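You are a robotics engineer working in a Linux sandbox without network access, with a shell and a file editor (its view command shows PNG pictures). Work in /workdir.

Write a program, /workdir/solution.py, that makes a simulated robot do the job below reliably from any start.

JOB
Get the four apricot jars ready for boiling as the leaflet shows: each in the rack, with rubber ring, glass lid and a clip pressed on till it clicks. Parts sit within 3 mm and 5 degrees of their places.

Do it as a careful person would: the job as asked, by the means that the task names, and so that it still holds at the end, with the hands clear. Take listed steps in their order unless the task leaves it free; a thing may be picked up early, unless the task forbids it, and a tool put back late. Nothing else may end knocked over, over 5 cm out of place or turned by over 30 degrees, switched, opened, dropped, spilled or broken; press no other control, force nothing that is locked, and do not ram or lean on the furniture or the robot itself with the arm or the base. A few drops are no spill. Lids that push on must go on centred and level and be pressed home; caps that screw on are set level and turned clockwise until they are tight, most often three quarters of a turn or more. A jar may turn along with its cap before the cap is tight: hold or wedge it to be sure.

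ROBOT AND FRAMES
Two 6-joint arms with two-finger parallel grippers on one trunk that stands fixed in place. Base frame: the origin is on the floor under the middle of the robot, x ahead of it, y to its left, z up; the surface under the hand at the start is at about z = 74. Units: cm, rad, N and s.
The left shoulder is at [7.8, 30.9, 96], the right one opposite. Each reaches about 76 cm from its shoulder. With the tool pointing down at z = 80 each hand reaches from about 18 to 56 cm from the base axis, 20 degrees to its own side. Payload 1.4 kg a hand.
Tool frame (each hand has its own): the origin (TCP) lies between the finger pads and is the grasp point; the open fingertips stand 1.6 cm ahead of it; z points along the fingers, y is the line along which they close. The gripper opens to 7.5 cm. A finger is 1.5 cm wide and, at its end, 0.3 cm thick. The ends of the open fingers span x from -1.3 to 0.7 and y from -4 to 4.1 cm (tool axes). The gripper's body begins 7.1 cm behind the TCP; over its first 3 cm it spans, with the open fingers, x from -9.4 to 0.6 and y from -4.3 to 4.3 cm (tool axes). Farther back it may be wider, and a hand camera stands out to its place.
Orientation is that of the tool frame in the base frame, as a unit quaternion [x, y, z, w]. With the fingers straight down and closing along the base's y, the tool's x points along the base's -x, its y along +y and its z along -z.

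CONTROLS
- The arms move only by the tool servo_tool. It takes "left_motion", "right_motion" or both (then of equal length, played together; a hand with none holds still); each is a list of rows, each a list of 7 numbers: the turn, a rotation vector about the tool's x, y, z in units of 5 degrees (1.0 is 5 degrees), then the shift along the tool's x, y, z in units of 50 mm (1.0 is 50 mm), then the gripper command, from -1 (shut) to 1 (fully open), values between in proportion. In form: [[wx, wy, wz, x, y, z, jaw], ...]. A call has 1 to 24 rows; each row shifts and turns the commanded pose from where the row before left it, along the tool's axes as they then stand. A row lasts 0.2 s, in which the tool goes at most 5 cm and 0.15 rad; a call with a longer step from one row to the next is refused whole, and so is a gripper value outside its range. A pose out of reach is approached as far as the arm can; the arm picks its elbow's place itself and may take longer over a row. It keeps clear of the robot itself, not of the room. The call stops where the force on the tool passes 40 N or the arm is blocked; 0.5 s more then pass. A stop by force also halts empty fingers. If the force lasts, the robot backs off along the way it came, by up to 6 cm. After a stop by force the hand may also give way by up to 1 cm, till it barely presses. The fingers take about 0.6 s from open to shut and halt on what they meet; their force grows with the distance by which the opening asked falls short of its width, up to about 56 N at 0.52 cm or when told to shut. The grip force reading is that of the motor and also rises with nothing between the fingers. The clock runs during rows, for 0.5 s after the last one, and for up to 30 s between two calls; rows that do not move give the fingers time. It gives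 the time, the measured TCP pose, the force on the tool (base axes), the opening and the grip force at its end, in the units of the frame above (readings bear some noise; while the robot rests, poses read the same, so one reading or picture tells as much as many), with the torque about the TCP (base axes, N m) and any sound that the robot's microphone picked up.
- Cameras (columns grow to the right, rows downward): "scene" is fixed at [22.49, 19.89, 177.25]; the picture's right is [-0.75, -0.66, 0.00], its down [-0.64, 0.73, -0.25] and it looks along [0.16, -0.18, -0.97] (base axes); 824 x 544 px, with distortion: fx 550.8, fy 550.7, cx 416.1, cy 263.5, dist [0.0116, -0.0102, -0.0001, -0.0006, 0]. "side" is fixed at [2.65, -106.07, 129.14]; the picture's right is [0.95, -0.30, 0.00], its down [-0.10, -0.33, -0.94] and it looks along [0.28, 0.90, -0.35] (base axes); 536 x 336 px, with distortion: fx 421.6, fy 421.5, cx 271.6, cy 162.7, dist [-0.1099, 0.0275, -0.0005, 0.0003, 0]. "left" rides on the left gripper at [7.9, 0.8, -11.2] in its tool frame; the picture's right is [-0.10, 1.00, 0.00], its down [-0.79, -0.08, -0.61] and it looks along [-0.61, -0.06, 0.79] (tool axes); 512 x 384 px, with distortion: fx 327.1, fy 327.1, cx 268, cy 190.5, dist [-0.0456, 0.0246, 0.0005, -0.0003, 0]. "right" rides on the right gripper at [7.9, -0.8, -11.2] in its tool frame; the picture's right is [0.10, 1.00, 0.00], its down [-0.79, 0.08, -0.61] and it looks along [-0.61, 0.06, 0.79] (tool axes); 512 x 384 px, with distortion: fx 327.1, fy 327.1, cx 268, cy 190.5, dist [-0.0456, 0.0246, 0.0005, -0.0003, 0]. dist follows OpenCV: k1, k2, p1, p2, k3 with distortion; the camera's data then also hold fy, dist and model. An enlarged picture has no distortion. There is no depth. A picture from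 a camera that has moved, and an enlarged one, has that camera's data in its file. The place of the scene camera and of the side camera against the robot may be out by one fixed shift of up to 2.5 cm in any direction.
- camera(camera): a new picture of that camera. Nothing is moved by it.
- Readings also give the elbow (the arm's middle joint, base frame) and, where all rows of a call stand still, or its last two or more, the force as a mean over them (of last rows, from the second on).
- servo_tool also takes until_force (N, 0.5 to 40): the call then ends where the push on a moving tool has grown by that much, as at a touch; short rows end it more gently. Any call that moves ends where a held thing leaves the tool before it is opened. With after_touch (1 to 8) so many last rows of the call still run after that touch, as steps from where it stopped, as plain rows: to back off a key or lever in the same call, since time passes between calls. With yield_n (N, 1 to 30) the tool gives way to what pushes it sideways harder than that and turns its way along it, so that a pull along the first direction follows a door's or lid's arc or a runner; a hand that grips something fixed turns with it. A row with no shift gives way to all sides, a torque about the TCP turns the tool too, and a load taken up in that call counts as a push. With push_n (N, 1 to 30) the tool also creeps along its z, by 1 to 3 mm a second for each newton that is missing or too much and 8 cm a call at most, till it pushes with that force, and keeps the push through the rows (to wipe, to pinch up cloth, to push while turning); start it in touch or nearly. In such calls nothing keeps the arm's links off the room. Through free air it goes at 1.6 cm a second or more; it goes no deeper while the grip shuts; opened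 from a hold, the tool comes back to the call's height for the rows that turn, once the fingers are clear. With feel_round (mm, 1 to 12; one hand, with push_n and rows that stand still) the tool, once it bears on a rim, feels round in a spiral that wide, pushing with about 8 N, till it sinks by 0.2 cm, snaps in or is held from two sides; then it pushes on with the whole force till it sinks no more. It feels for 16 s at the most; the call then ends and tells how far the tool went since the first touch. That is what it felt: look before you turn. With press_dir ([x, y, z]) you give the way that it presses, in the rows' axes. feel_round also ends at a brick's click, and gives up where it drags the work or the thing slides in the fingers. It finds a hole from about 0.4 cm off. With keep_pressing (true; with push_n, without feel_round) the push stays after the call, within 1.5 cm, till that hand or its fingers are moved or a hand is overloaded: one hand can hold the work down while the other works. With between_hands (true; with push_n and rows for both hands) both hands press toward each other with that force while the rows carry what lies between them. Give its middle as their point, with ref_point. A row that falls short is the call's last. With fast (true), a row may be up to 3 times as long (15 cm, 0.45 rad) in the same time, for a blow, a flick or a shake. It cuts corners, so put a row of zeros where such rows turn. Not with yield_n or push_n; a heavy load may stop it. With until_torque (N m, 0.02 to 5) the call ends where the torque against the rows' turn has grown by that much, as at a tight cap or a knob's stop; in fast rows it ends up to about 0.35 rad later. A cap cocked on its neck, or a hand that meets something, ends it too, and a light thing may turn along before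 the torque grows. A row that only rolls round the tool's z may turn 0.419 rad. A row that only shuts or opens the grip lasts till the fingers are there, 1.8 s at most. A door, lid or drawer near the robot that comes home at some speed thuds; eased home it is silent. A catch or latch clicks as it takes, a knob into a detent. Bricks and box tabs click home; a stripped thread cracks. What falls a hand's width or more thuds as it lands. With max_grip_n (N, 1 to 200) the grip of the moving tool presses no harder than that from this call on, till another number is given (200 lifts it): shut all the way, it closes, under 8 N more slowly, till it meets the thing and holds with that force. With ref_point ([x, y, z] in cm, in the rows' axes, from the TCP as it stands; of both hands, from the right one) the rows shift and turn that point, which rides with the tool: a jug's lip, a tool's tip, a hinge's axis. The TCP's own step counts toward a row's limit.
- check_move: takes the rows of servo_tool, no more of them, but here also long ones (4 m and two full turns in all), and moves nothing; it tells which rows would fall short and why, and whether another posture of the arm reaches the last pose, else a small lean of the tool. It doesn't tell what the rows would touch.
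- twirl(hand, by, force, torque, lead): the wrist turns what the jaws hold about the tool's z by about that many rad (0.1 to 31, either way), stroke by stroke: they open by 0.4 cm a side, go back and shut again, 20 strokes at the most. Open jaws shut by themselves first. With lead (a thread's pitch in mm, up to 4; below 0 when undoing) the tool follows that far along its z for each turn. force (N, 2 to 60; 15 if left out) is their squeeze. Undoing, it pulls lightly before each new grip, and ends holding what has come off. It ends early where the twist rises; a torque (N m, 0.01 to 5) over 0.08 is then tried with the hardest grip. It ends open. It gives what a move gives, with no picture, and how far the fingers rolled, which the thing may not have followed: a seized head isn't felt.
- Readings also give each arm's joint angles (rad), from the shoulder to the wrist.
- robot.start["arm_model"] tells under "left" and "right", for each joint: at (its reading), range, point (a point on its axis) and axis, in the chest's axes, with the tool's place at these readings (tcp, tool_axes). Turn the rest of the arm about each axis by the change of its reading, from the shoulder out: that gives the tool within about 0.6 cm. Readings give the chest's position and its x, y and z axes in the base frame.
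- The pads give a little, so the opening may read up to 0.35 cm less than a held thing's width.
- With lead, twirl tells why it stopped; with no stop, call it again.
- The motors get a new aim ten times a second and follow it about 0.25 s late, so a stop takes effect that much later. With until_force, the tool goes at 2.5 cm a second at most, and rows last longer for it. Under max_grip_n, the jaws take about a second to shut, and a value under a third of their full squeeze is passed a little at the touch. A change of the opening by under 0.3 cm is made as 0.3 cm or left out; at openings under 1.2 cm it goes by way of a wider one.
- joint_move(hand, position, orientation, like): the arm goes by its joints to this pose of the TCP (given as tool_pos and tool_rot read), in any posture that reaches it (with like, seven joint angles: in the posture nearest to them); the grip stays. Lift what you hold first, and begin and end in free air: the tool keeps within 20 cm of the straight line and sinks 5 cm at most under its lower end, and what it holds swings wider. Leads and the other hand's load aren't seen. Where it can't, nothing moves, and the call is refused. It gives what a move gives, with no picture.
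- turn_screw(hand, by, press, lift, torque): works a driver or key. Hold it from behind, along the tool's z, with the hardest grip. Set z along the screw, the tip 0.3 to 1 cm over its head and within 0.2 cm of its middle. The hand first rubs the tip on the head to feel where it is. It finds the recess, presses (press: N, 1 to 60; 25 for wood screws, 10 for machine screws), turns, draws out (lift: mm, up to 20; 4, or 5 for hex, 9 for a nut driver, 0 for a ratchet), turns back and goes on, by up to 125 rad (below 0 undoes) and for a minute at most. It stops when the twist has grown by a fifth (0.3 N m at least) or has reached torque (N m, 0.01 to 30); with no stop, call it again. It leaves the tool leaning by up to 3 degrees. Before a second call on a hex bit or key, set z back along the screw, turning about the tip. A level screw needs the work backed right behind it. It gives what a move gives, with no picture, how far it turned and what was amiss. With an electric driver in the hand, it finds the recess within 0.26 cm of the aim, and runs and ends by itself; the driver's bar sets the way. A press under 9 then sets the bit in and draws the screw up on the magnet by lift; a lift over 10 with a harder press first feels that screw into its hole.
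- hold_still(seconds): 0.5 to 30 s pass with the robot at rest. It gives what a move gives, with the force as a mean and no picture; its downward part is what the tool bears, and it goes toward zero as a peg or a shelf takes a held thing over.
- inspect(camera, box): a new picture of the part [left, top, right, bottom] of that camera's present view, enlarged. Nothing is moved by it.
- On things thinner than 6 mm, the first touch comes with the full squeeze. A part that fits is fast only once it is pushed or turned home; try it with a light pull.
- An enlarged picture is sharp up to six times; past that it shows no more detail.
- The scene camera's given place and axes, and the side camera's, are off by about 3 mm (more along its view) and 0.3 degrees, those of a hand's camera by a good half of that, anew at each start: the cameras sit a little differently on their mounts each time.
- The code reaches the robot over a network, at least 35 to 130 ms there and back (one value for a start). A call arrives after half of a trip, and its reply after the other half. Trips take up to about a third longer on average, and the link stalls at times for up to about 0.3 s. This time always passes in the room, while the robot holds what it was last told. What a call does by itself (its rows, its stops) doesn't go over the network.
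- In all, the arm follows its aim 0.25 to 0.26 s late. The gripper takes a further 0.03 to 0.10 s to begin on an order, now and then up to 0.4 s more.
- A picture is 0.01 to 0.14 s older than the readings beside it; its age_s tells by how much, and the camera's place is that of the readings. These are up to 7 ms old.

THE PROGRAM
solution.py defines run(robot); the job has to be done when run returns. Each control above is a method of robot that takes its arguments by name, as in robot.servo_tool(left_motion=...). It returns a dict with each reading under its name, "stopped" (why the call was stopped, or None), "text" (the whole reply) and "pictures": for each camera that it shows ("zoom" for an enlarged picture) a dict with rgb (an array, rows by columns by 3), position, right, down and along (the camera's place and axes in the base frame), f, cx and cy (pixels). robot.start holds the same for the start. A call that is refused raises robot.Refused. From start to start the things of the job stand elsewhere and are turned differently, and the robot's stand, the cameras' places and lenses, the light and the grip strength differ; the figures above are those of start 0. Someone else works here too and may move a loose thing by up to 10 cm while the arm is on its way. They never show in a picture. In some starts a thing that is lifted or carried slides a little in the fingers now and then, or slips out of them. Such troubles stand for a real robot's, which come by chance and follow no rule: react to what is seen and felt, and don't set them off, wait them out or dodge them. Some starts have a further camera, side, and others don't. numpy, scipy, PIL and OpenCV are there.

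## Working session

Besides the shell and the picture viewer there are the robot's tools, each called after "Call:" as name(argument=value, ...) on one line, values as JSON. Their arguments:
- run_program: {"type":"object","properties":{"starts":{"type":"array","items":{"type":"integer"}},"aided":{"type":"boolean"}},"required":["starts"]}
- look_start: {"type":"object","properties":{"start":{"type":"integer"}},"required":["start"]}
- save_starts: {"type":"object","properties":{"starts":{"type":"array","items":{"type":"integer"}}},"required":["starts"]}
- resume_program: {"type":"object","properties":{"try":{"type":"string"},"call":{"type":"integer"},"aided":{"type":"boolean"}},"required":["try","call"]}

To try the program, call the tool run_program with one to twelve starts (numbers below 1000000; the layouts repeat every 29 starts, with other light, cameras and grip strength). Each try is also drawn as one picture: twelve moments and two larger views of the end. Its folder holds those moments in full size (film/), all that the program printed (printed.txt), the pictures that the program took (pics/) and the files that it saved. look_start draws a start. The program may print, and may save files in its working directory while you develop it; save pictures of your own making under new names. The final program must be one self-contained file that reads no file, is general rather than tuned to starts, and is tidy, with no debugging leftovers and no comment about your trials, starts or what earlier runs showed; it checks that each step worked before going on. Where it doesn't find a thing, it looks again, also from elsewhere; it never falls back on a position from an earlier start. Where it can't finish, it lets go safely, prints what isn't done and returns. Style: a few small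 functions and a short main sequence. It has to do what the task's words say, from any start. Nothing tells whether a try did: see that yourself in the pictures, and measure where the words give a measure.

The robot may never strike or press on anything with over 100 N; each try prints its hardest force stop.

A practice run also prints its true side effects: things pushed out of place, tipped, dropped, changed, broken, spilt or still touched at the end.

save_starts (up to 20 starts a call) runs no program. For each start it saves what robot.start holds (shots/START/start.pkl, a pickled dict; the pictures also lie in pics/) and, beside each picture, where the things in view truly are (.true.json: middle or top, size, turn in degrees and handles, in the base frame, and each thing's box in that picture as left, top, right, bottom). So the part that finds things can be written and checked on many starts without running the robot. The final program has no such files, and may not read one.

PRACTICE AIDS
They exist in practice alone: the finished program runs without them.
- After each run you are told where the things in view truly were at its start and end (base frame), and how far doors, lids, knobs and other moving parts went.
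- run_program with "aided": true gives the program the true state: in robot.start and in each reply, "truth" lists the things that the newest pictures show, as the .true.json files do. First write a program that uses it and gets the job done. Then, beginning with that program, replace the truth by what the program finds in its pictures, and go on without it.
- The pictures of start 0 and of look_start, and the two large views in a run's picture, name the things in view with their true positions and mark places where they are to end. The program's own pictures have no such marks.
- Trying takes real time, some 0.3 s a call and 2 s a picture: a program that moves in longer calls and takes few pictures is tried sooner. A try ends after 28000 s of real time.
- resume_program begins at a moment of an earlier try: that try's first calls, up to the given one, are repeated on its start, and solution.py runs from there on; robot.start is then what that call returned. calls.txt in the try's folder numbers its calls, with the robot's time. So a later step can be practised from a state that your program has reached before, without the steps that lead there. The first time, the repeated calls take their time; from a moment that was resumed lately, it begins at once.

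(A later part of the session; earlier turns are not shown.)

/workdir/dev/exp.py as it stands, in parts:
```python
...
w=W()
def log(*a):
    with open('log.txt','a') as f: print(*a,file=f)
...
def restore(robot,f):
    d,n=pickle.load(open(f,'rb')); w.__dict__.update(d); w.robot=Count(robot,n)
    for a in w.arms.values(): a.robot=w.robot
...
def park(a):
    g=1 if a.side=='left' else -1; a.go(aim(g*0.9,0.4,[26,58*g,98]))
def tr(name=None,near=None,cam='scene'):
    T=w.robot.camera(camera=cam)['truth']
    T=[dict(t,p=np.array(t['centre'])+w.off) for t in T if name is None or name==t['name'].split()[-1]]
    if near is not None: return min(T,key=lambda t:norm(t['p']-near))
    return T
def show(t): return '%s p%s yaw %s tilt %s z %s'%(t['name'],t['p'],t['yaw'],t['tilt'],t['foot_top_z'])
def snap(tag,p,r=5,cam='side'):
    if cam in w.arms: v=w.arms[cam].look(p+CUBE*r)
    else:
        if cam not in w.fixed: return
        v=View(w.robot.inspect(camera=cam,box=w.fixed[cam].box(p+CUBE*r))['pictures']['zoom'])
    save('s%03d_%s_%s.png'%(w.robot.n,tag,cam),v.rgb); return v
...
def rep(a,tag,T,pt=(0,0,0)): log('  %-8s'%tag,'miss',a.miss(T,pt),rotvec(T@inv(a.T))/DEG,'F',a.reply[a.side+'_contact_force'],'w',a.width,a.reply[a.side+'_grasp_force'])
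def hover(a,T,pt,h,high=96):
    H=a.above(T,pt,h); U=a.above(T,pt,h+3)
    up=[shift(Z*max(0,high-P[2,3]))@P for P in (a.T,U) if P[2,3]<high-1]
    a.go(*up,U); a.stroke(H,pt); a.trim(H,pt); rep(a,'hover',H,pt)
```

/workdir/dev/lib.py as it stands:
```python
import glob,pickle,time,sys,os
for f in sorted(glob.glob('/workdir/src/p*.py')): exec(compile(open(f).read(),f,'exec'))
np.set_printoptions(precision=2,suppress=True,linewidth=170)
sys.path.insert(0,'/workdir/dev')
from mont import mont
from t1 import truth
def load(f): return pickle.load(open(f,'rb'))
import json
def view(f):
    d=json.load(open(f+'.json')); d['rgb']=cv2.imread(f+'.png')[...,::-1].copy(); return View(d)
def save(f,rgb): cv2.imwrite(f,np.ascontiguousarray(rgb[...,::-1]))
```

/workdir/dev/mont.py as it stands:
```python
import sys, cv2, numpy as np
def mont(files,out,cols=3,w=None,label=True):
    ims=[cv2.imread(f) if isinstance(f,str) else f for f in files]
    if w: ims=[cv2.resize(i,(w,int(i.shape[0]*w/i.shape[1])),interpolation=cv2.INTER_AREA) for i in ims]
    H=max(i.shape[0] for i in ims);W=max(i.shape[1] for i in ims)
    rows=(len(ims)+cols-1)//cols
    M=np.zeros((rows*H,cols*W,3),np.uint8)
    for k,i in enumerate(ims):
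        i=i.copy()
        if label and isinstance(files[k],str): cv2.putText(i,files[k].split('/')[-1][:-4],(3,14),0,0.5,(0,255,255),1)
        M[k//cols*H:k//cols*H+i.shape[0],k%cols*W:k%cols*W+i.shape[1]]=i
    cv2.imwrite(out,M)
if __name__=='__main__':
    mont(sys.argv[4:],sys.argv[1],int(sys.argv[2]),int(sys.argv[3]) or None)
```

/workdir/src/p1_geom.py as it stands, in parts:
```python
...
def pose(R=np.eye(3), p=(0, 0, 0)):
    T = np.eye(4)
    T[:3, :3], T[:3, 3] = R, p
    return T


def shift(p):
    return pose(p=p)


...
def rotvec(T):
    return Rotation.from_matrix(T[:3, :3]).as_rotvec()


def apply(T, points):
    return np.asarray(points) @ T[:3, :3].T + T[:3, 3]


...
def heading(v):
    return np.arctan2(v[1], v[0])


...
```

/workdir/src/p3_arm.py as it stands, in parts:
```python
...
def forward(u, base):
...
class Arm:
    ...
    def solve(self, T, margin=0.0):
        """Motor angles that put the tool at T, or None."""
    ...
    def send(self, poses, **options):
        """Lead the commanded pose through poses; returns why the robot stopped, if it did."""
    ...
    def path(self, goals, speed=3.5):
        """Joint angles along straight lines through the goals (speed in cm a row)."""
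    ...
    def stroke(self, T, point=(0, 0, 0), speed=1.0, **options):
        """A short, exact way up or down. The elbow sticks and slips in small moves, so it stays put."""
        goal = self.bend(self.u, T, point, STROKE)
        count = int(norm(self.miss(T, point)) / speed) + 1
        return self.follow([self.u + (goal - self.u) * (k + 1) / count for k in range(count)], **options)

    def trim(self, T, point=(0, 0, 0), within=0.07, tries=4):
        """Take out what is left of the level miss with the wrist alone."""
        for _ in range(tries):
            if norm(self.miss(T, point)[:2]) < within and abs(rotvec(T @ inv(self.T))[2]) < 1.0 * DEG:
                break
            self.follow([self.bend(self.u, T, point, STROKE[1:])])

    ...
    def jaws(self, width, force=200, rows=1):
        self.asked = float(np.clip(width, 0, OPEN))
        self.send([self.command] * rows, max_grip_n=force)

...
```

```bash
cd /workdir; d=$(ls -dt runs/* | head -1); echo $d; cat $d/log.txt; python dev/mont.py tmp/m.png 4 400 $d/s*.png; tail -1 $d/calls.txt
```

```text
runs/010_start6
  hover    miss [0.16 0.11 0.17] [ 0.   -0.65  0.09] F [0.1, 0.2, -0.2] w 7.5 0.0
  grip     miss [ 0.01  0.01 -0.17] [-0.15 -0.11  0.27] F [-0.1, 0.5, 0.7] w 5.72 13.3
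   STOP 43 stopped in row 5 (left hand): the held thing left the tool; the commanded pose is now the measured one
  in hand [ 0.61 -0.2   3.86] 4.07
  hover    miss [-0.03 -0.02 -0.05] [ 0.12 -0.18  0.1 ] F [-0.8, -0.4, 0.1] w 7.47 0.0
  grip     miss [ 0.02  0.03 -0.16] [ 0.34 -0.29  0.06] F [-1.0, 0.3, -0.1] w 5.69 13.7
   STOP 55 stopped in row 5 (left hand): the held thing left the tool; the commanded pose is now the measured one
  in hand [ 0.61 -0.21  3.65] 3.94
  hover    miss [ 0.03 -0.02 -0.28] [ 0.45 -0.06 -0.19] F [-2.9, -0.1, 0.2] w 7.5 0.0
  grip     miss [-0.14 -0.06 -0.14] [0.55 0.29 0.07] F [-1.2, -0.1, 2.8] w 5.65 11.7
   STOP 64 stopped in row 5 (left hand): the held thing left the tool; the commanded pose is now the measured one
  in hand [ 0.83 -0.11  3.39] 4.53
  hover    miss [-0.03  0.02  0.14] [-0.4   0.48  0.04] F [-0.1, 1.3, 0.1] w 7.5 0.0
  grip     miss [-0.58  0.22 -1.36] [ 0.09  1.95 -0.11] F [-1.0, 0.9, 0.8] w 0.09 0.1
  in hand [ 2.1  -0.56  4.68] 0.09
  hover    miss [0.01 0.04 0.07] [-0.71  0.69 -0.08] F [-1.7, 0.4, -1.7] w 7.5 0.1
  grip     miss [-0.27  0.18 -0.16] [-0.43  1.28 -0.51] F [-1.3, 1.1, 0.5] w 5.74 9.6
  in hand [0.48 0.35 1.25] 5.74
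  hover    miss [-0.03  0.    0.02] [0.4  0.13 0.03] F [0.3, -0.8, -0.7] w 5.7 14.8
  over [ 0.3 -0.4  2.1] 2 expect [ 0.03 -0.    2.08]
  on       miss [-0.    0.14 -0.03] [-0.94 -0.89  0.14] F [-2.4, -1.1, 1.0] w 5.7 14.1
  held [0. 0. 0.] 1
RESULT lid [0.  0.2 0. ] [ 0.   0.  -0.1] 0 [82.5, 83.7] [ 0.  -0.1  0. ]
110 161.2 s camera
```

View /workdir/tmp/m.png

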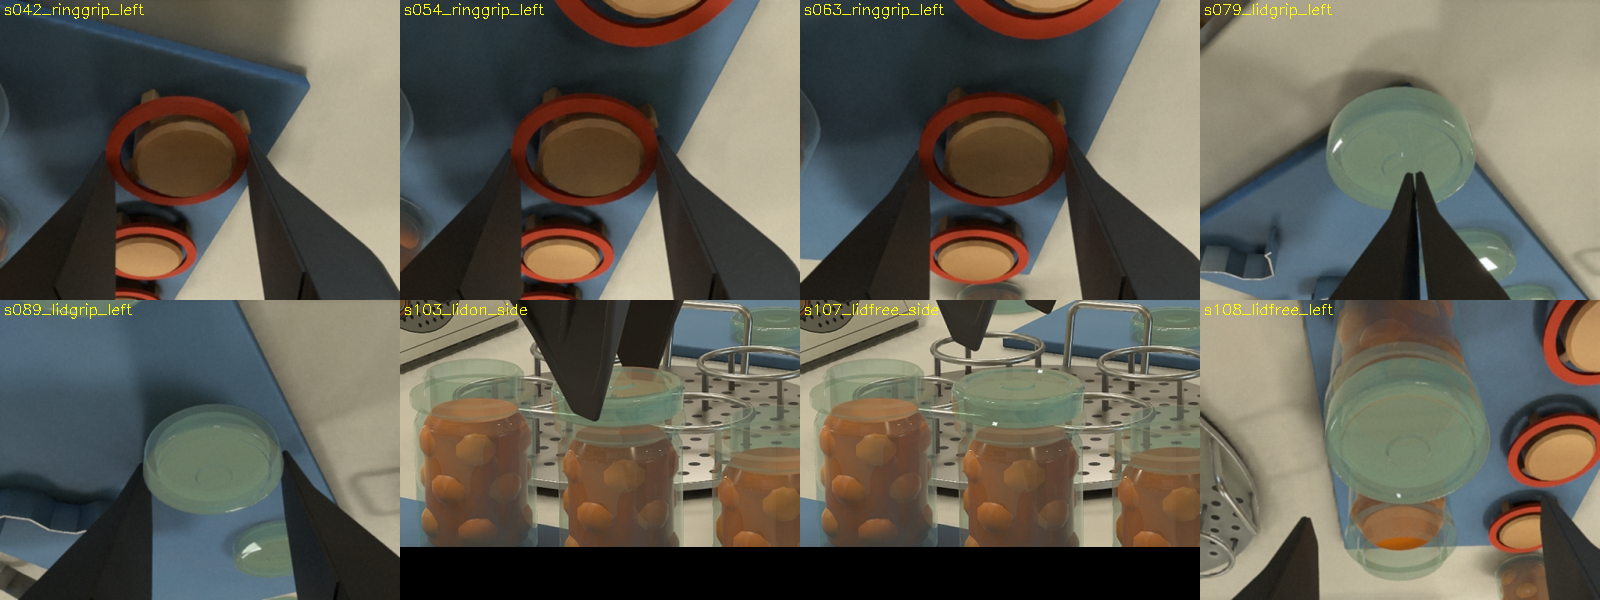

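```bash
cd /workdir; cat > solution.py <<'E'
import sys; sys.path.insert(0,'/workdir/dev')
from exp import *
def run(robot):
    restore(robot,'/workdir/runs/009_start6/cal.pkl'); a=w.arms['left']
    S=lambda k: sorted(tr(k),key=lambda t:t['p'][0])
    jars,rings,lids=S('jar'),S('ring'),S('lid')
    for k,(off,depth,force) in enumerate([((0,0.3,0),0.8,12),((-0.3,0.3,0),0.6,30),((0,0,0),0.8,12)]):
        p=rings[k]['p']+off; pt=np.array([0.1,0,depth]); T=aim(heading(p-a.base)*0.5,0.2,p)@shift(-pt)
        hover(a,T,pt,3); a.stroke(T,pt); a.trim(T,pt); a.jaws(0,force); rep(a,'grip',T,pt)
        for j in range(5):
            t=tr('ring',p,'left'); log(k,j,t['p']-rings[k]['p'],t['tilt'],'in hand',apply(inv(a.T),t['p']),a.width,a.reply['left_contact_force']); snap('r%d%d'%(k,j),p,4,'left')
            if a.width<5 or j==4: break
            a.stroke(shift(Z*(0.4+0.5*j))@T,pt,0.3)
        a.stroke(T,pt); a.jaws(7.5); a.stroke(shift(Z*3)@T,pt)
    for p in ([26.4,-3.7,76.5],[20,10,76.5],[18,-20,76.5],[24,0,76.5]):
      for yaw in (0,-0.5,-1,0.5):
        T=aim(yaw,0.3,p); u=a.solve(T)
        if u is None: continue
        step=inv(a.command)@forward(u,a.base)
        r=w.robot.check_move(left_motion=[[float(v) for v in (*rotvec(step)/(5*DEG),*step[:3,3]/5,1)]]); log(p,yaw,r['text'][:300],list(r.keys()) if yaw==0 else '')
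E
```

```text
(no output)
```

Call:
resume_program(try="009_start6", call=29, aided=true)

```text
start 6: the program ran to its end; ended at 129 s after 93 calls; force stops 0; side effects: none; picture: runs/011_start6/film.png
truly, at the start (base frame, cm): boiling rack middle [45.5, 13.8, 76.4], turned -84.0 degrees; apricot jar middle [27.4, 35.7, 79.0], turned -94.0 degrees; rubber ring middle [28.1, 45.5, 75.9], turned -94.0 degrees; glass lid middle [26.9, -3.3, 75.4], turned 149.0 degrees; apricot jar middle [35.2, 35.2, 79.0], turned -94.0 degrees; rubber ring middle [35.9, 45.0, 75.9], turned -94.0 degrees; glass lid middle [36.6, -5.5, 75.4], turned -90.0 degrees; apricot jar middle [43.0, 34.6, 79.0], turned -94.0 degrees; rubber ring middle [43.6, 44.4, 75.9], turned -94.0 degrees; glass lid middle [46.1, -5.8, 75.4], turned 164.0 degrees; apricot jar middle [60.6, 45.5, 78.2], turned 91.0 degrees; rubber ring middle [51.4, 43.9, 75.9], turned -94.0 degrees; glass lid middle [61.2, -11.4, 74.6], turned -12.0 degrees; spring clip middle [26.3, -15.3, 75.6], turned 44.0 degrees; spring clip middle [37.2, -21.8, 75.5], turned -16.0 degrees; spring clip middle [36.3, -13.7, 75.6], turned -142.0 degrees
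truly, at the end (base frame, cm): boiling rack middle [45.5, 13.8, 76.4], turned -84.0 degrees; apricot jar middle [27.8, 35.2, 79.0], turned -97.0 degrees; rubber ring middle [29.1, 44.8, 75.9], turned -93.0 degrees; glass lid middle [26.9, -3.3, 75.4], turned 149.0 degrees; apricot jar middle [35.6, 34.2, 79.0], turned -97.0 degrees; rubber ring middle [36.9, 44.0, 75.9], turned -92.0 degrees; glass lid middle [36.6, -5.5, 75.4], turned -90.0 degrees; apricot jar middle [43.3, 33.3, 79.0], turned -97.0 degrees; rubber ring middle [44.8, 44.9, 75.9], turned -112.0 degrees; glass lid middle [46.1, -5.8, 75.4], turned 164.0 degrees; apricot jar middle [60.6, 45.5, 78.2], turned 91.0 degrees; rubber ring middle [52.3, 42.0, 75.9], turned -97.0 degrees; glass lid middle [61.2, -11.4, 74.6], turned -12.0 degrees; spring clip middle [26.3, -15.3, 75.6], turned 44.0 degrees; spring clip middle [37.2, -21.8, 75.5], turned -16.0 degrees; spring clip middle [36.3, -13.7, 75.6], turned -142.0 degrees
```

```bash
cd /workdir; d=$(ls -dt runs/* | head -1); echo $d; cat $d/log.txt; python dev/mont.py tmp/m.png 5 330 $d/s*.png; tail -1 $d/calls.txt
```

```text
runs/011_start6
  hover    miss [0.02 0.04 0.18] [ 0.11  0.17 -0.03] F [-1.5, -0.3, 0.2] w 7.5 0.0
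  grip     miss [-0.2  -0.12 -0.01] [-0.76  0.21 -0.13] F [-1.5, 0.7, 0.4] w 5.72 14.0
0 0 [0.  0.  0.1] 0 in hand [ 0.39 -0.34  0.64] 5.72 [-1.5, 0.7, 0.4]
0 1 [-0.2 -0.2  0.4] 0 in hand [ 0.38 -0.35  0.7 ] 5.72 [0.8, 0.8, -1.3]
0 2 [-0.2 -0.2  0.6] 2 in hand [ 0.39 -0.35  0.95] 5.59 [0.2, 0.7, -2.7]
   STOP 50 stopped in row 4 (left hand): the held thing left the tool; the commanded pose is now the measured one
0 3 [ 0.  -0.1  0. ] 0 in hand [ 0.28 -0.51  2.07] 4.42 [1.0, 0.5, -1.2]
   STOP 53 stopped in row 1 (left hand): the held thing left the tool; the commanded pose is now the measured one
  hover    miss [ 0.04 -0.   -0.24] [-0.23 -0.58  0.07] F [-0.7, -0.5, -0.7] w 7.5 0.1
  grip     miss [ 0.07 -0.02 -0.26] [-0.28 -0.8  -0.04] F [-0.9, 0.0, 0.0] w 5.68 26.1
1 0 [-0.1  0.   0.1] 1 in hand [-0.05 -0.38  0.79] 5.68 [-0.9, 0.0, 0.0]
1 1 [-0.1  0.   0.1] 1 in hand [-0.09 -0.27  0.81] 5.68 [-0.2, 0.4, -1.8]
1 2 [-0.3 -0.1  0.1] 1 in hand [-0.12 -0.29  0.82] 5.68 [1.5, -0.3, -2.5]
1 3 [-0.2  0.   0.6] 3 in hand [-0.12 -0.25  1.05] 5.4 [0.4, 1.7, -1.1]
   STOP 78 stopped in row 5 (left hand): the held thing left the tool; the commanded pose is now the measured one
1 4 [0.1 0.  0.2] 6 in hand [ 0.19 -0.38  2.43] 2.2 [0.5, 0.5, -1.1]
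  hover    miss [ 0.02 -0.06  0.25] [ 0.2  -0.32 -0.23] F [-3.2, -0.4, 1.0] w 7.46 0.1
  grip     miss [ 0.05  0.22 -0.39] [ 0.77 -0.26 -0.03] F [0.0, -0.1, 0.0] w 5.68 13.2
2 0 [ 0.5 -0.5  0.1] 0 in hand [-0.32 -0.37  1.18] 5.68 [0.0, -0.1, 0.0]
2 1 [ 0.5 -0.5  0.1] 0 in hand [-0.31 -0.35  1.18] 5.68 [-1.1, -1.4, 0.8]
2 2 [ 0.5 -0.5  0.1] 0 in hand [-0.32 -0.35  1.22] 5.68 [2.2, -0.1, -1.9]
2 3 [ 0.3 -0.5  0.4] 1 in hand [-0.26 -0.31  1.21] 5.68 [1.8, 0.7, -1.9]
   STOP 101 stopped in row 6 (left hand): the held thing left the tool; the commanded pose is now the measured one
2 4 [0.6 0.5 0.2] 23 in hand [-0.77  0.33  2.23] 4.55 [0.9, 1.6, -2.8]
[26.4, -3.7, 76.5] 0 left hand would fall short: row 1 (row 1: the arm would meet the robot's body; short by 4.7 cm and 0.017 rad; no clear posture reaches the last pose from here; it does with the tool turned by [-0.157, 0.209, -0.035] rad about the base axes) ['stopped', 'text', 'left hand would fall short', 'truth', 'pictures']
[26.4, -3.7, 76.5] -0.5 every row is in reach 
[26.4, -3.7, 76.5] -1 every row is in reach 
[26.4, -3.7, 76.5] 0.5 left hand would fall short: row 1 (row 1: the arm would meet the robot's body; short by 3.8 cm and 0.035 rad; no clear posture reaches the last pose from here; it does with the tool turned by [-0.244, 0.105, -0.035] rad about the base axes) 
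[20, 10, 76.5] 0 left hand would fall short: row 1 (row 1: the arm would meet the robot's body; short by 10.8 cm and 0.052 rad; no clear posture reaches the last pose from here; it does with the tool turned by [-0.157, 0.209, -0.035] rad about the base axes) ['stopped', 'text', 'left hand would fall short', 'truth', 'pictures']
[20, 10, 76.5] -0.5 left hand would fall short: row 1 (row 1: the arm would meet the robot's body; short by 9.1 cm and 0.157 rad; no clear posture reaches the last pose from here; it does with the tool turned by [-0.052, 0.262, -0.035] rad about the base axes) 
[20, 10, 76.5] -1 left hand would fall short: row 1 (row 1: the arm would meet the robot's body; short by 2.5 cm and 0.087 rad; no clear posture reaches the last pose from here; it does with the tool turned by [-0.227, 0.454, -0.105] rad about the base axes) 
[20, 10, 76.5] 0.5 left hand would fall short: row 1 (row 1: the arm would meet the robot's body; short by 10.5 cm and 0.087 rad; no clear posture reaches the last pose from here; it does with the tool turned by [-0.244, 0.105, -0.035] rad about the base axes) 
[18, -20, 76.5] 0 left hand would fall short: row 1 (row 1: the arm would meet the robot's body; short by 21.5 cm and 0.087 rad; no clear posture reaches the last pose from here; it does with the tool turned by [-0.157, 0.209, -0.035] rad about the base axes) ['stopped', 'text', 'left hand would fall short', 'truth', 'pictures']
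[18, -20, 76.5] -0.5 left hand would fall short: row 1 (row 1: the arm would meet the robot's body; short by 19.1 cm and 0.209 rad; no clear posture reaches the last pose from here; it does with the tool turned by [-0.087, 0.506, -0.052] rad about the base axes) 
[18, -20, 76.5] -1 left hand would fall short: row 1 (row 1: the arm would meet the robot's body; short by 11.0 cm and 0.209 rad; no clear posture reaches the last pose from here) 
[18, -20, 76.5] 0.5 left hand would fall short: row 1 (row 1: the arm would meet the robot's body; short by 21.0 cm and 0.122 rad; no clear posture reaches the last pose from here; it does with the tool turned by [-0.209, 0.471, 0.052] rad about the base axes) 
[24, 0, 76.5] 0 left hand would fall short: row 1 (row 1: the arm would meet the robot's body; short by 7.8 cm and 0.035 rad; no clear posture reaches the last pose from here; it does with the tool turned by [-0.157, 0.209, -0.035] rad about the base axes) ['stopped', 'text', 'left hand would fall short', 'truth', 'pictures']
[24, 0, 76.5] -0.5 left hand would fall short: row 1 (row 1: the arm would meet the robot's body; short by 4.5 cm and 0.07 rad; no clear posture reaches the last pose from here; it does with the tool turned by [-0.052, 0.262, -0.035] rad about the base axes) 
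[24, 0, 76.5] -1 every row is in reach 
[24, 0, 76.5] 0.5 left hand would fall short: row 1 (row 1: the arm would meet the robot's body; short by 7.2 cm and 0.052 rad; no clear posture reaches the last pose from here; it does with the tool turned by [-0.105, 0.244, 0.035] rad about the base axes) 
122 128.8 s check_move
```

View /workdir/tmp/m.png

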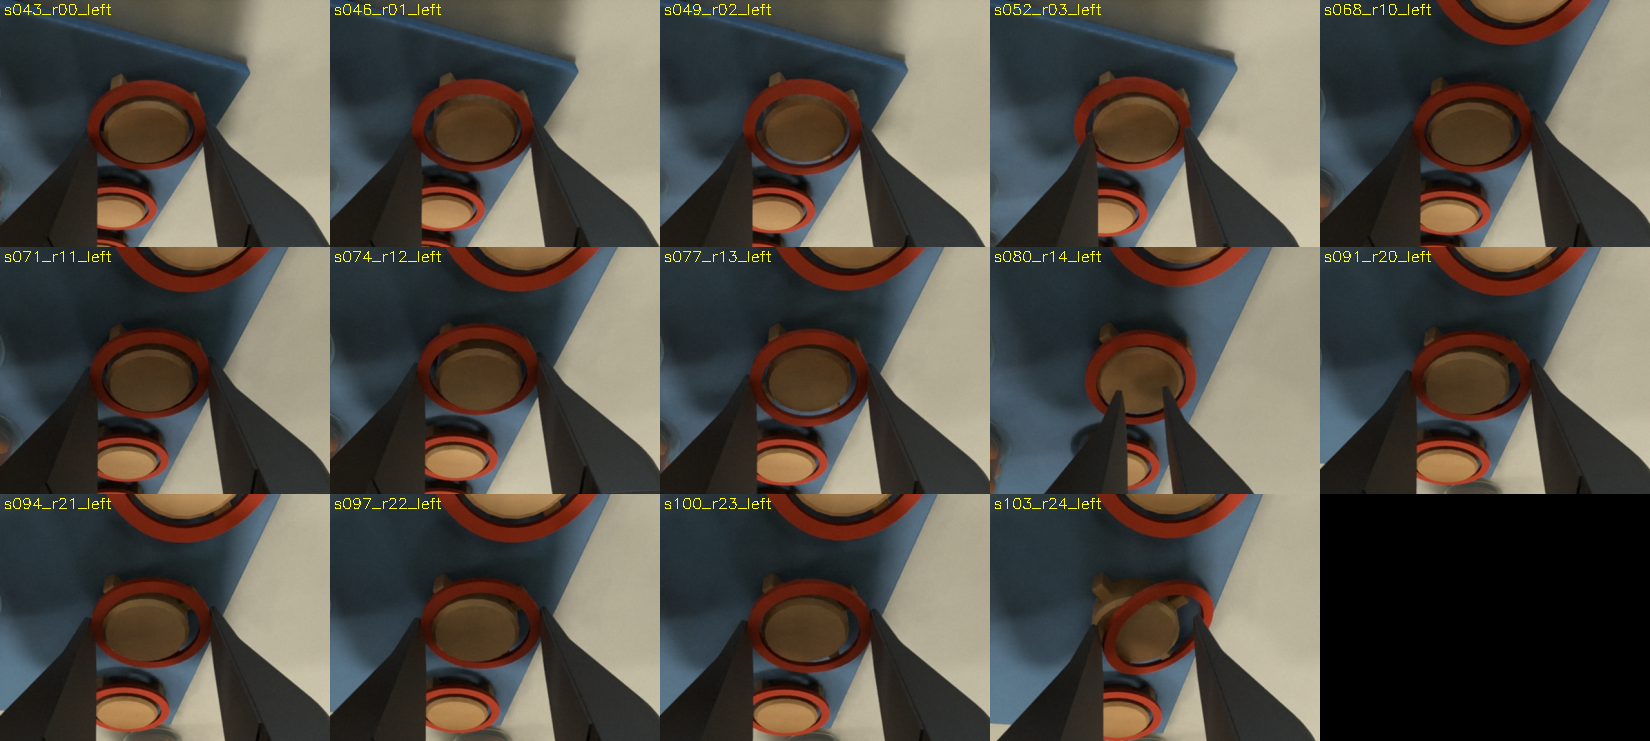

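```bash
cd /workdir; cat > solution.py <<'E'
import sys; sys.path.insert(0,'/workdir/dev')
from exp import *
def run(robot):
    restore(robot,'/workdir/runs/009_start6/cal.pkl'); a=w.arms['left']
    S=lambda k: sorted(tr(k),key=lambda t:t['p'][0])
    jars,rings,lids=S('jar'),S('ring'),S('lid')
    for k,(depth,force) in enumerate([(-0.2,12),(0.3,4),(0.3,25),(0.6,4)]):
        p=rings[k]['p']+[0,0.33,0]; pt=np.array([0.0,0,depth]); T=aim(-0.07,0.15,p)@shift(-pt)
        hover(a,T,pt,3); a.stroke(T,pt); rep(a,'down',T,pt); a.trim(T,pt,tries=2); a.jaws(0,force); rep(a,'grip',T,pt)
        for j in range(3):
            t=tr('ring',p,'left'); log(k,j,t['p']-rings[k]['p'],t['tilt'],'in hand',apply(inv(a.T),t['p']),a.width,a.reply['left_contact_force']); snap('r%d%d'%(k,j),apply(a.T,pt),4,'left')
            if a.width<5 or j==2: break
            if j==0: a.stroke(shift(Z*2.5)@T,pt,1.5)
            else: a.go(shift(Z*8)@T)
        if a.width>5: snap('r%d'%k,apply(a.T,pt),4); a.go(shift(Z*1.5)@T)
        a.jaws(7.5); a.go(shift(Z*8)@T)
E
```

```text
(no output)
```

Call:
resume_program(try="009_start6", call=29, aided=true)

```text
start 6: the program crashed; ended at 113 s after 50 calls; force stops 0; side effects: none; picture: runs/012_start6/film.png
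truly, at the start (base frame, cm): boiling rack middle [45.5, 13.8, 76.4], turned -84.0 degrees; apricot jar middle [27.4, 35.7, 79.0], turned -94.0 degrees; rubber ring middle [28.1, 45.5, 75.9], turned -94.0 degrees; glass lid middle [26.9, -3.3, 75.4], turned 149.0 degrees; apricot jar middle [35.2, 35.2, 79.0], turned -94.0 degrees; rubber ring middle [35.9, 45.0, 75.9], turned -94.0 degrees; glass lid middle [36.6, -5.5, 75.4], turned -90.0 degrees; apricot jar middle [43.0, 34.6, 79.0], turned -94.0 degrees; rubber ring middle [43.6, 44.4, 75.9], turned -94.0 degrees; glass lid middle [46.1, -5.8, 75.4], turned 164.0 degrees; apricot jar middle [60.6, 45.5, 78.2], turned 91.0 degrees; rubber ring middle [51.4, 43.9, 75.9], turned -94.0 degrees; glass lid middle [61.2, -11.4, 74.6], turned -12.0 degrees; spring clip middle [26.3, -15.3, 75.6], turned 44.0 degrees; spring clip middle [37.2, -21.8, 75.5], turned -16.0 degrees; spring clip middle [36.3, -13.7, 75.6], turned -142.0 degrees
truly, at the end (base frame, cm): boiling rack middle [45.5, 13.8, 76.4], turned -84.0 degrees; apricot jar middle [27.4, 35.7, 79.0], turned -94.0 degrees; rubber ring middle [27.9, 45.5, 75.9], turned -94.0 degrees; glass lid middle [26.9, -3.3, 75.4], turned 149.0 degrees; apricot jar middle [35.2, 35.2, 79.0], turned -94.0 degrees; rubber ring middle [35.9, 45.0, 75.9], turned -94.0 degrees; glass lid middle [36.6, -5.5, 75.4], turned -90.0 degrees; apricot jar middle [43.0, 34.6, 79.0], turned -94.0 degrees; rubber ring middle [43.4, 44.4, 75.9], turned -94.0 degrees; glass lid middle [46.1, -5.8, 75.4], turned 164.0 degrees; apricot jar middle [60.6, 45.5, 78.2], turned 91.0 degrees; rubber ring middle [51.4, 43.9, 75.9], turned -94.0 degrees; glass lid middle [61.2, -11.4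, 74.6], turned -12.0 degrees; spring clip middle [26.3, -15.3, 75.6], turned 44.0 degrees; spring clip middle [37.2, -21.8, 75.5], turned -16.0 degrees; spring clip middle [36.3, -13.7, 75.6], turned -142.0 degrees
Traceback (most recent call last):
  File "solution.py", line 9, in run
    hover(a,T,pt,3); a.stroke(T,pt); rep(a,'down',T,pt); a.trim(T,pt,tries=2); a.jaws(0,force); rep(a,'grip',T,pt)
    ~~~~~^^^^^^^^^^
  File "/workdir/dev/exp.py", line 65, in hover
    a.go(*up,U); a.stroke(H,pt); a.trim(H,pt); rep(a,'hover',H,pt)
    ~~~~^^^^^^^
  File "/workdir/src/p3_arm.py", line 181, in go
    return self.follow(self.path(goals, speed), **options)
                       ~~~~~~~~~^^^^^^^^^^^^^^
  File "/workdir/src/p3_arm.py", line 176, in path
    raise Trouble("the %s hand cannot reach %s" % (self.side, T[:3, 3].round(1)))
lib.Trouble: the left hand cannot reach [50.8 43.9 96. ]
```

```bash
cd /workdir; d=$(ls -dt runs/* | head -1); echo $d; cat $d/log.txt; python dev/mont.py tmp/m.png 5 330 $d/s*.png; tail -1 $d/calls.txt
```

```text
runs/012_start6
  hover    miss [ 0.01 -0.04 -0.01] [ 0.22  0.06 -0.07] F [-0.1, 0.4, -0.2] w 7.5 0.0
  down     miss [-0.01 -0.03 -0.64] [ 0.13  0.2  -0.  ] F [-0.8, -0.7, 7.5] w 7.49 0.0
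  grip     miss [-0.15 -0.18 -0.62] [-0.21  0.23 -0.04] F [-3.5, -0.1, 8.3] w 5.73 11.0
0 0 [0.  0.2 0. ] 0 in hand [ 0.22 -0.32  0.39] 5.73 [-3.5, -0.1, 8.3]
   STOP 41 stopped in row 3 (left hand): the held thing left the tool; the commanded pose is now the measured one
0 1 [-0.2  0.   0. ] 0 in hand [ 0.38 -0.14  2.33] 4.11 [0.2, 0.5, -1.1]
  hover    miss [-0.07  0.01  0.06] [-0.08 -0.    0.11] F [0.7, 0.2, 0.3] w 7.5 0.1
  down     miss [-0.16 -0.06 -0.13] [-0.31  0.13 -0.11] F [-2.4, -0.4, 2.1] w 7.5 0.0
  grip     miss [ 0.14  0.04 -0.17] [-0.17 -0.51  0.04] F [-0.3, 0.6, -0.9] w 5.75 7.9
1 0 [-0.1  0.   0.1] 1 in hand [-0.05 -0.29  0.37] 5.75 [-0.3, 0.6, -0.9]
   STOP 58 stopped in row 3 (left hand): the held thing left the tool; the commanded pose is now the measured one
1 1 [0. 0. 0.] 0 in hand [ 0.12 -0.08  2.88] 3.7 [0.5, 1.4, -0.6]
  hover    miss [ 0.11 -0.05 -0.08] [ 0.39  0.27 -0.18] F [-1.4, 0.5, -0.7] w 7.46 0.1
  down     miss [-0.24 -0.14 -0.19] [ 0.31  1.09 -0.14] F [-1.7, -0.6, 4.2] w 7.46 0.6
  grip     miss [ 0.09  0.09 -0.23] [0.77 0.2  0.24] F [-0.2, -0.1, 0.3] w 5.7 21.2
2 0 [-0.1  0.   0.1] 0 in hand [ 0.01 -0.24  0.44] 5.7 [-0.2, -0.1, 0.3]
   STOP 75 stopped in row 3 (left hand): the held thing left the tool; the commanded pose is now the measured one
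2 1 [-0.2  0.   0. ] 0 in hand [ 0.03 -0.03  2.69] 4.2 [0.7, -0.2, -0.7]
79 113.1 s servo_tool
```

View /workdir/tmp/m.png

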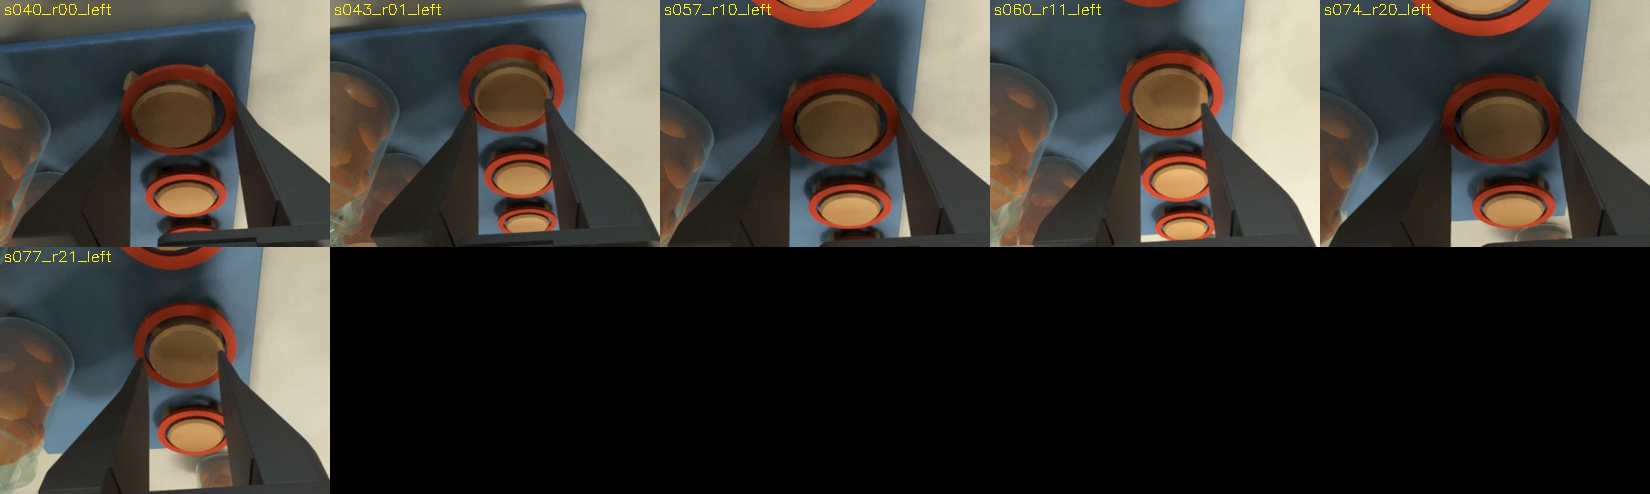

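```bash
cd /workdir; cat > solution.py <<'E'
import sys; sys.path.insert(0,'/workdir/dev')
from exp import *
def run(robot):
    restore(robot,'/workdir/runs/009_start6/cal.pkl'); a=w.arms['left']
    S=lambda k: sorted(tr(k),key=lambda t:t['p'][0])
    jars,rings,lids=S('jar'),S('ring'),S('lid')
    p=rings[3]['p']
    for yaw,lean,d in ((0.9,0.9,[-2,12,5]),(0.6,0.95,[0,14,4])):
        T=aim(-0.2,lean,p+[-2,7,4]); 
        if a.solve(T) is None: log('no',lean); continue
        a.go(shift(Z*10)@T,T); log((a.T@a.mount)[:3,3],p); snap('peg',p,3,'left')
    snap('peg',rings[0]['p'],2); snap('peg',rings[3]['p'],2)
    a.go(shift(Z*12)@T)
    p=rings[0]['p']
    for k,(lat) in enumerate([0.25,0.0]):
        p=rings[k]['p']+[0,0.33,0]; pt=np.array([0.0,0,0.6]); T=aim(-0.07,0.15,p)@shift(-pt)
        hover(a,T,pt,3); a.stroke(T,pt); a.trim(T,pt,tries=3); a.jaws(0,200); rep(a,'grip',T,pt)
        if k==0: a.go(shift([0.4,0,3])@T,speed=1)
        else: a.send([shift(Z*4)@a.command])
        t=tr('ring',p,'left'); log(k,t['p']-rings[k]['p'],t['tilt'],'in hand',apply(inv(a.T),t['p']),a.width,a.reply['left_contact_force']); snap('r%d'%(k),apply(a.T,pt),4,'left')
        a.jaws(7.5); a.go(shift(Z*8)@T)
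E
```

```text
(no output)
```

Call:
resume_program(try="009_start6", call=29, aided=true)

```text
start 6: the program ran to its end; ended at 102 s after 36 calls; force stops 0; side effects: none; picture: runs/013_start6/film.png
truly, at the start (base frame, cm): boiling rack middle [45.5, 13.8, 76.4], turned -84.0 degrees; apricot jar middle [27.4, 35.7, 79.0], turned -94.0 degrees; rubber ring middle [28.1, 45.5, 75.9], turned -94.0 degrees; glass lid middle [26.9, -3.3, 75.4], turned 149.0 degrees; apricot jar middle [35.2, 35.2, 79.0], turned -94.0 degrees; rubber ring middle [35.9, 45.0, 75.9], turned -94.0 degrees; glass lid middle [36.6, -5.5, 75.4], turned -90.0 degrees; apricot jar middle [43.0, 34.6, 79.0], turned -94.0 degrees; rubber ring middle [43.6, 44.4, 75.9], turned -94.0 degrees; glass lid middle [46.1, -5.8, 75.4], turned 164.0 degrees; apricot jar middle [60.6, 45.5, 78.2], turned 91.0 degrees; rubber ring middle [51.4, 43.9, 75.9], turned -94.0 degrees; glass lid middle [61.2, -11.4, 74.6], turned -12.0 degrees; spring clip middle [26.3, -15.3, 75.6], turned 44.0 degrees; spring clip middle [37.2, -21.8, 75.5], turned -16.0 degrees; spring clip middle [36.3, -13.7, 75.6], turned -142.0 degrees
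truly, at the end (base frame, cm): boiling rack middle [45.5, 13.8, 76.4], turned -84.0 degrees; apricot jar middle [27.4, 35.7, 79.0], turned -94.0 degrees; rubber ring middle [28.6, 46.0, 75.9], turned -91.0 degrees; glass lid middle [26.9, -3.3, 75.4], turned 149.0 degrees; apricot jar middle [35.2, 35.2, 79.0], turned -94.0 degrees; rubber ring middle [36.2, 45.1, 76.2], turned -95.0 degrees; glass lid middle [36.6, -5.5, 75.4], turned -90.0 degrees; apricot jar middle [43.0, 34.6, 79.0], turned -94.0 degrees; rubber ring middle [43.6, 44.4, 75.9], turned -94.0 degrees; glass lid middle [46.1, -5.8, 75.4], turned 164.0 degrees; apricot jar middle [60.6, 45.5, 78.2], turned 91.0 degrees; rubber ring middle [51.4, 43.9, 75.9], turned -94.0 degrees; glass lid middle [61.2, -11.4, 74.6], turned -12.0 degrees; spring clip middle [26.3, -15.3, 75.6], turned 44.0 degrees; spring clip middle [37.2, -21.8, 75.5], turned -16.0 degrees; spring clip middle [36.3, -13.7, 75.6], turned -142.0 degrees
```

```bash
cd /workdir; d=$(ls -dt runs/* | head -1); echo $d; cat $d/log.txt; python dev/mont.py tmp/m.png 3 512 $d/s*.png; tail -1 $d/calls.txt
```

```text
runs/013_start6
[35.46 54.22 80.57] [50.89 43.53 75.9 ]
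[35.67 53.69 80.  ] [50.89 43.53 75.9 ]
  hover    miss [-0.02 -0.01 -0.02] [-0.   -0.06  0.02] F [-1.2, 1.0, -0.7] w 7.5 0.0
  grip     miss [-0.02 -0.   -0.17] [-0.03 -0.2   0.07] F [-0.4, 0.5, -0.7] w 5.7 53.6
   STOP 47 stopped in row 5 (left hand): the held thing left the tool; the commanded pose is now the measured one
0 [0.5 0.6 0.1] 21 in hand [0.54 0.09 3.54] 0.0 [-0.3, 0.4, -2.0]
  hover    miss [ 0.06  0.02 -0.23] [0.79 0.1  0.14] F [-1.0, 1.4, -0.4] w 7.5 0.1
  grip     miss [-0.09  0.03 -0.08] [1.01 0.27 0.06] F [-0.1, 1.2, 0.5] w 5.71 53.3
   STOP 61 stopped in row 1 (left hand): the held thing left the tool; the commanded pose is now the measured one
1 [0.3 0.2 0.4] 8 in hand [ 0.44 -0.14  3.44] 0.0 [0.5, 0.6, -1.1]
65 101.7 s servo_tool
```

View /workdir/tmp/m.png

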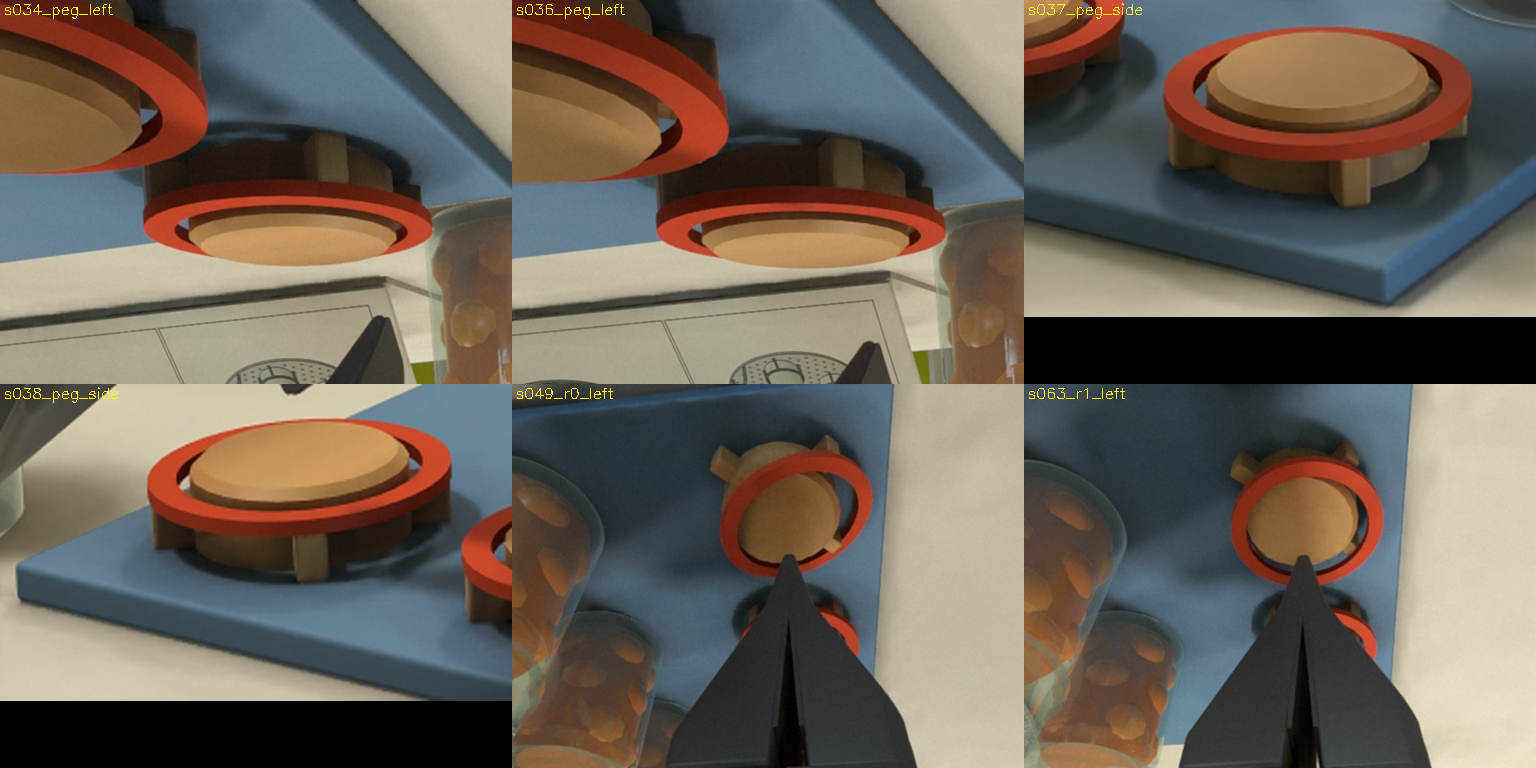

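```bash
cd /workdir; d=runs/011_start6; python - <<'E'
import cv2,glob,numpy as np,sys
sys.path.insert(0,'dev'); from mont import mont
ims=[]
for k in ('r00','r01','r02','r11','r12','r13'):
    f=glob.glob(f'runs/011_start6/s*_{k}_left.png')[0]; im=cv2.imread(f)[90:300,110:370]
    im=cv2.resize(im,None,fx=2.1,fy=2.1,interpolation=cv2.INTER_CUBIC); ims.append(np.clip(im*1.8,0,255).astype(np.uint8))
mont(ims,'tmp/m.png',3)
E
sed -n 40,52p $d/calls.txt
```

```text
40 68.3 s servo_tool
41 70.2 s servo_tool
42 70.3 s camera
43 70.4 s inspect
44 71.6 s servo_tool
45 71.7 s camera
46 71.8 s inspect
47 73.5 s servo_tool
48 73.5 s camera
49 73.6 s inspect
50 75.4 s servo_tool
51 75.4 s camera
52 75.5 s inspect
```

View /workdir/tmp/m.png

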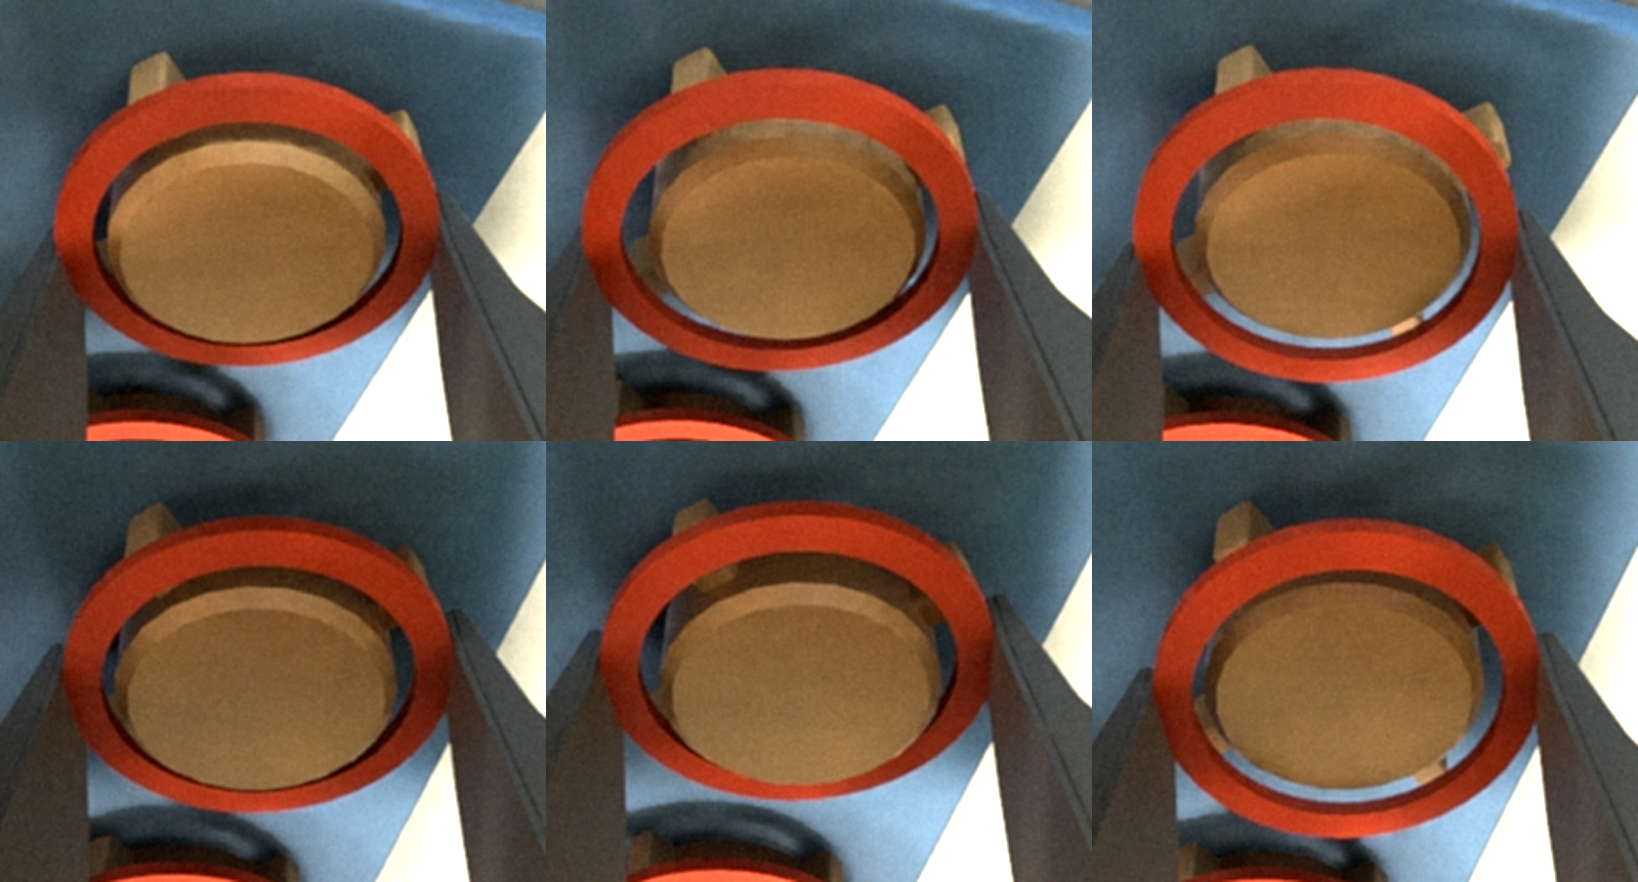

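```bash
cd /workdir; cat > solution.py <<'E'
import sys; sys.path.insert(0,'/workdir/dev')
from exp import *
def carry(a,kind,thing,jar,depth,width,seat,off,lean=0.2):
    p=thing['p']+[0,0.33,0]; pt=np.array([0.0,0,depth]); T=aim(-0.07,lean,p)@shift(-pt)
    hover(a,T,pt,3,88); a.stroke(T,pt); a.trim(T,pt); a.jaws(width,rows=2); rep(a,'grip',T,pt)
    a.stroke(shift(Z*3)@a.T,pt); t=tr(kind,p+Z*3,'left'); G=inv(a.T)@pose(p=t['p']); log('  in hand',G[:3,3],t['tilt'],a.width,a.reply['left_grasp_force']); snap(kind+'up',t['p'],4,'left')
    if G[2,3]>2: a.jaws(7.5); return
    top=jar['p']+Z*4.2; pt=G[:3,3]; T=aim(-0.07,lean,top+Z*seat)@shift(-pt)
    hover(a,T,pt,2.2,90); t=tr(kind,top+Z*2,'left'); log('  over',t['p']-top,t['tilt'],'expect',apply(a.T,pt)-top,a.width,a.reply['left_grasp_force'])
    pt=apply(inv(a.T),t['p']); T=pose(T[:3,:3],top+Z*seat+off)@shift(-pt); H=pose(a.T[:3,:3],top+Z*2+off)@shift(-pt); a.trim(H,pt)
    a.stroke(T,pt,0.5); rep(a,'on',T,pt); t=tr(kind,top,'left'); log('  held',t['p']-top,t['tilt']); snap(kind+'on',top,4)
    a.jaws(6.6); a.stroke(shift(Z*3)@a.T); a.jaws(7.5); snap(kind+'free',top,4); snap(kind+'free',top,4,'left')
    t=tr(kind,top,'left'); log('RESULT',kind,off,t['p']-top,t['tilt'],t['foot_top_z'],tr('jar',top,'left')['p']-jar['p'])
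def run(robot):
    restore(robot,'/workdir/runs/009_start6/cal.pkl'); a=w.arms['left']
    S=lambda k: sorted(tr(k),key=lambda t:t['p'][0])
    jars,rings,lids=S('jar'),S('ring'),S('lid')
    for k,width in enumerate([5.68,5.55,5.35]): carry(a,'ring',rings[k],jars[k],0.8,width,-0.4,Y*0)
    park(a)
E
```

```text
(no output)
```

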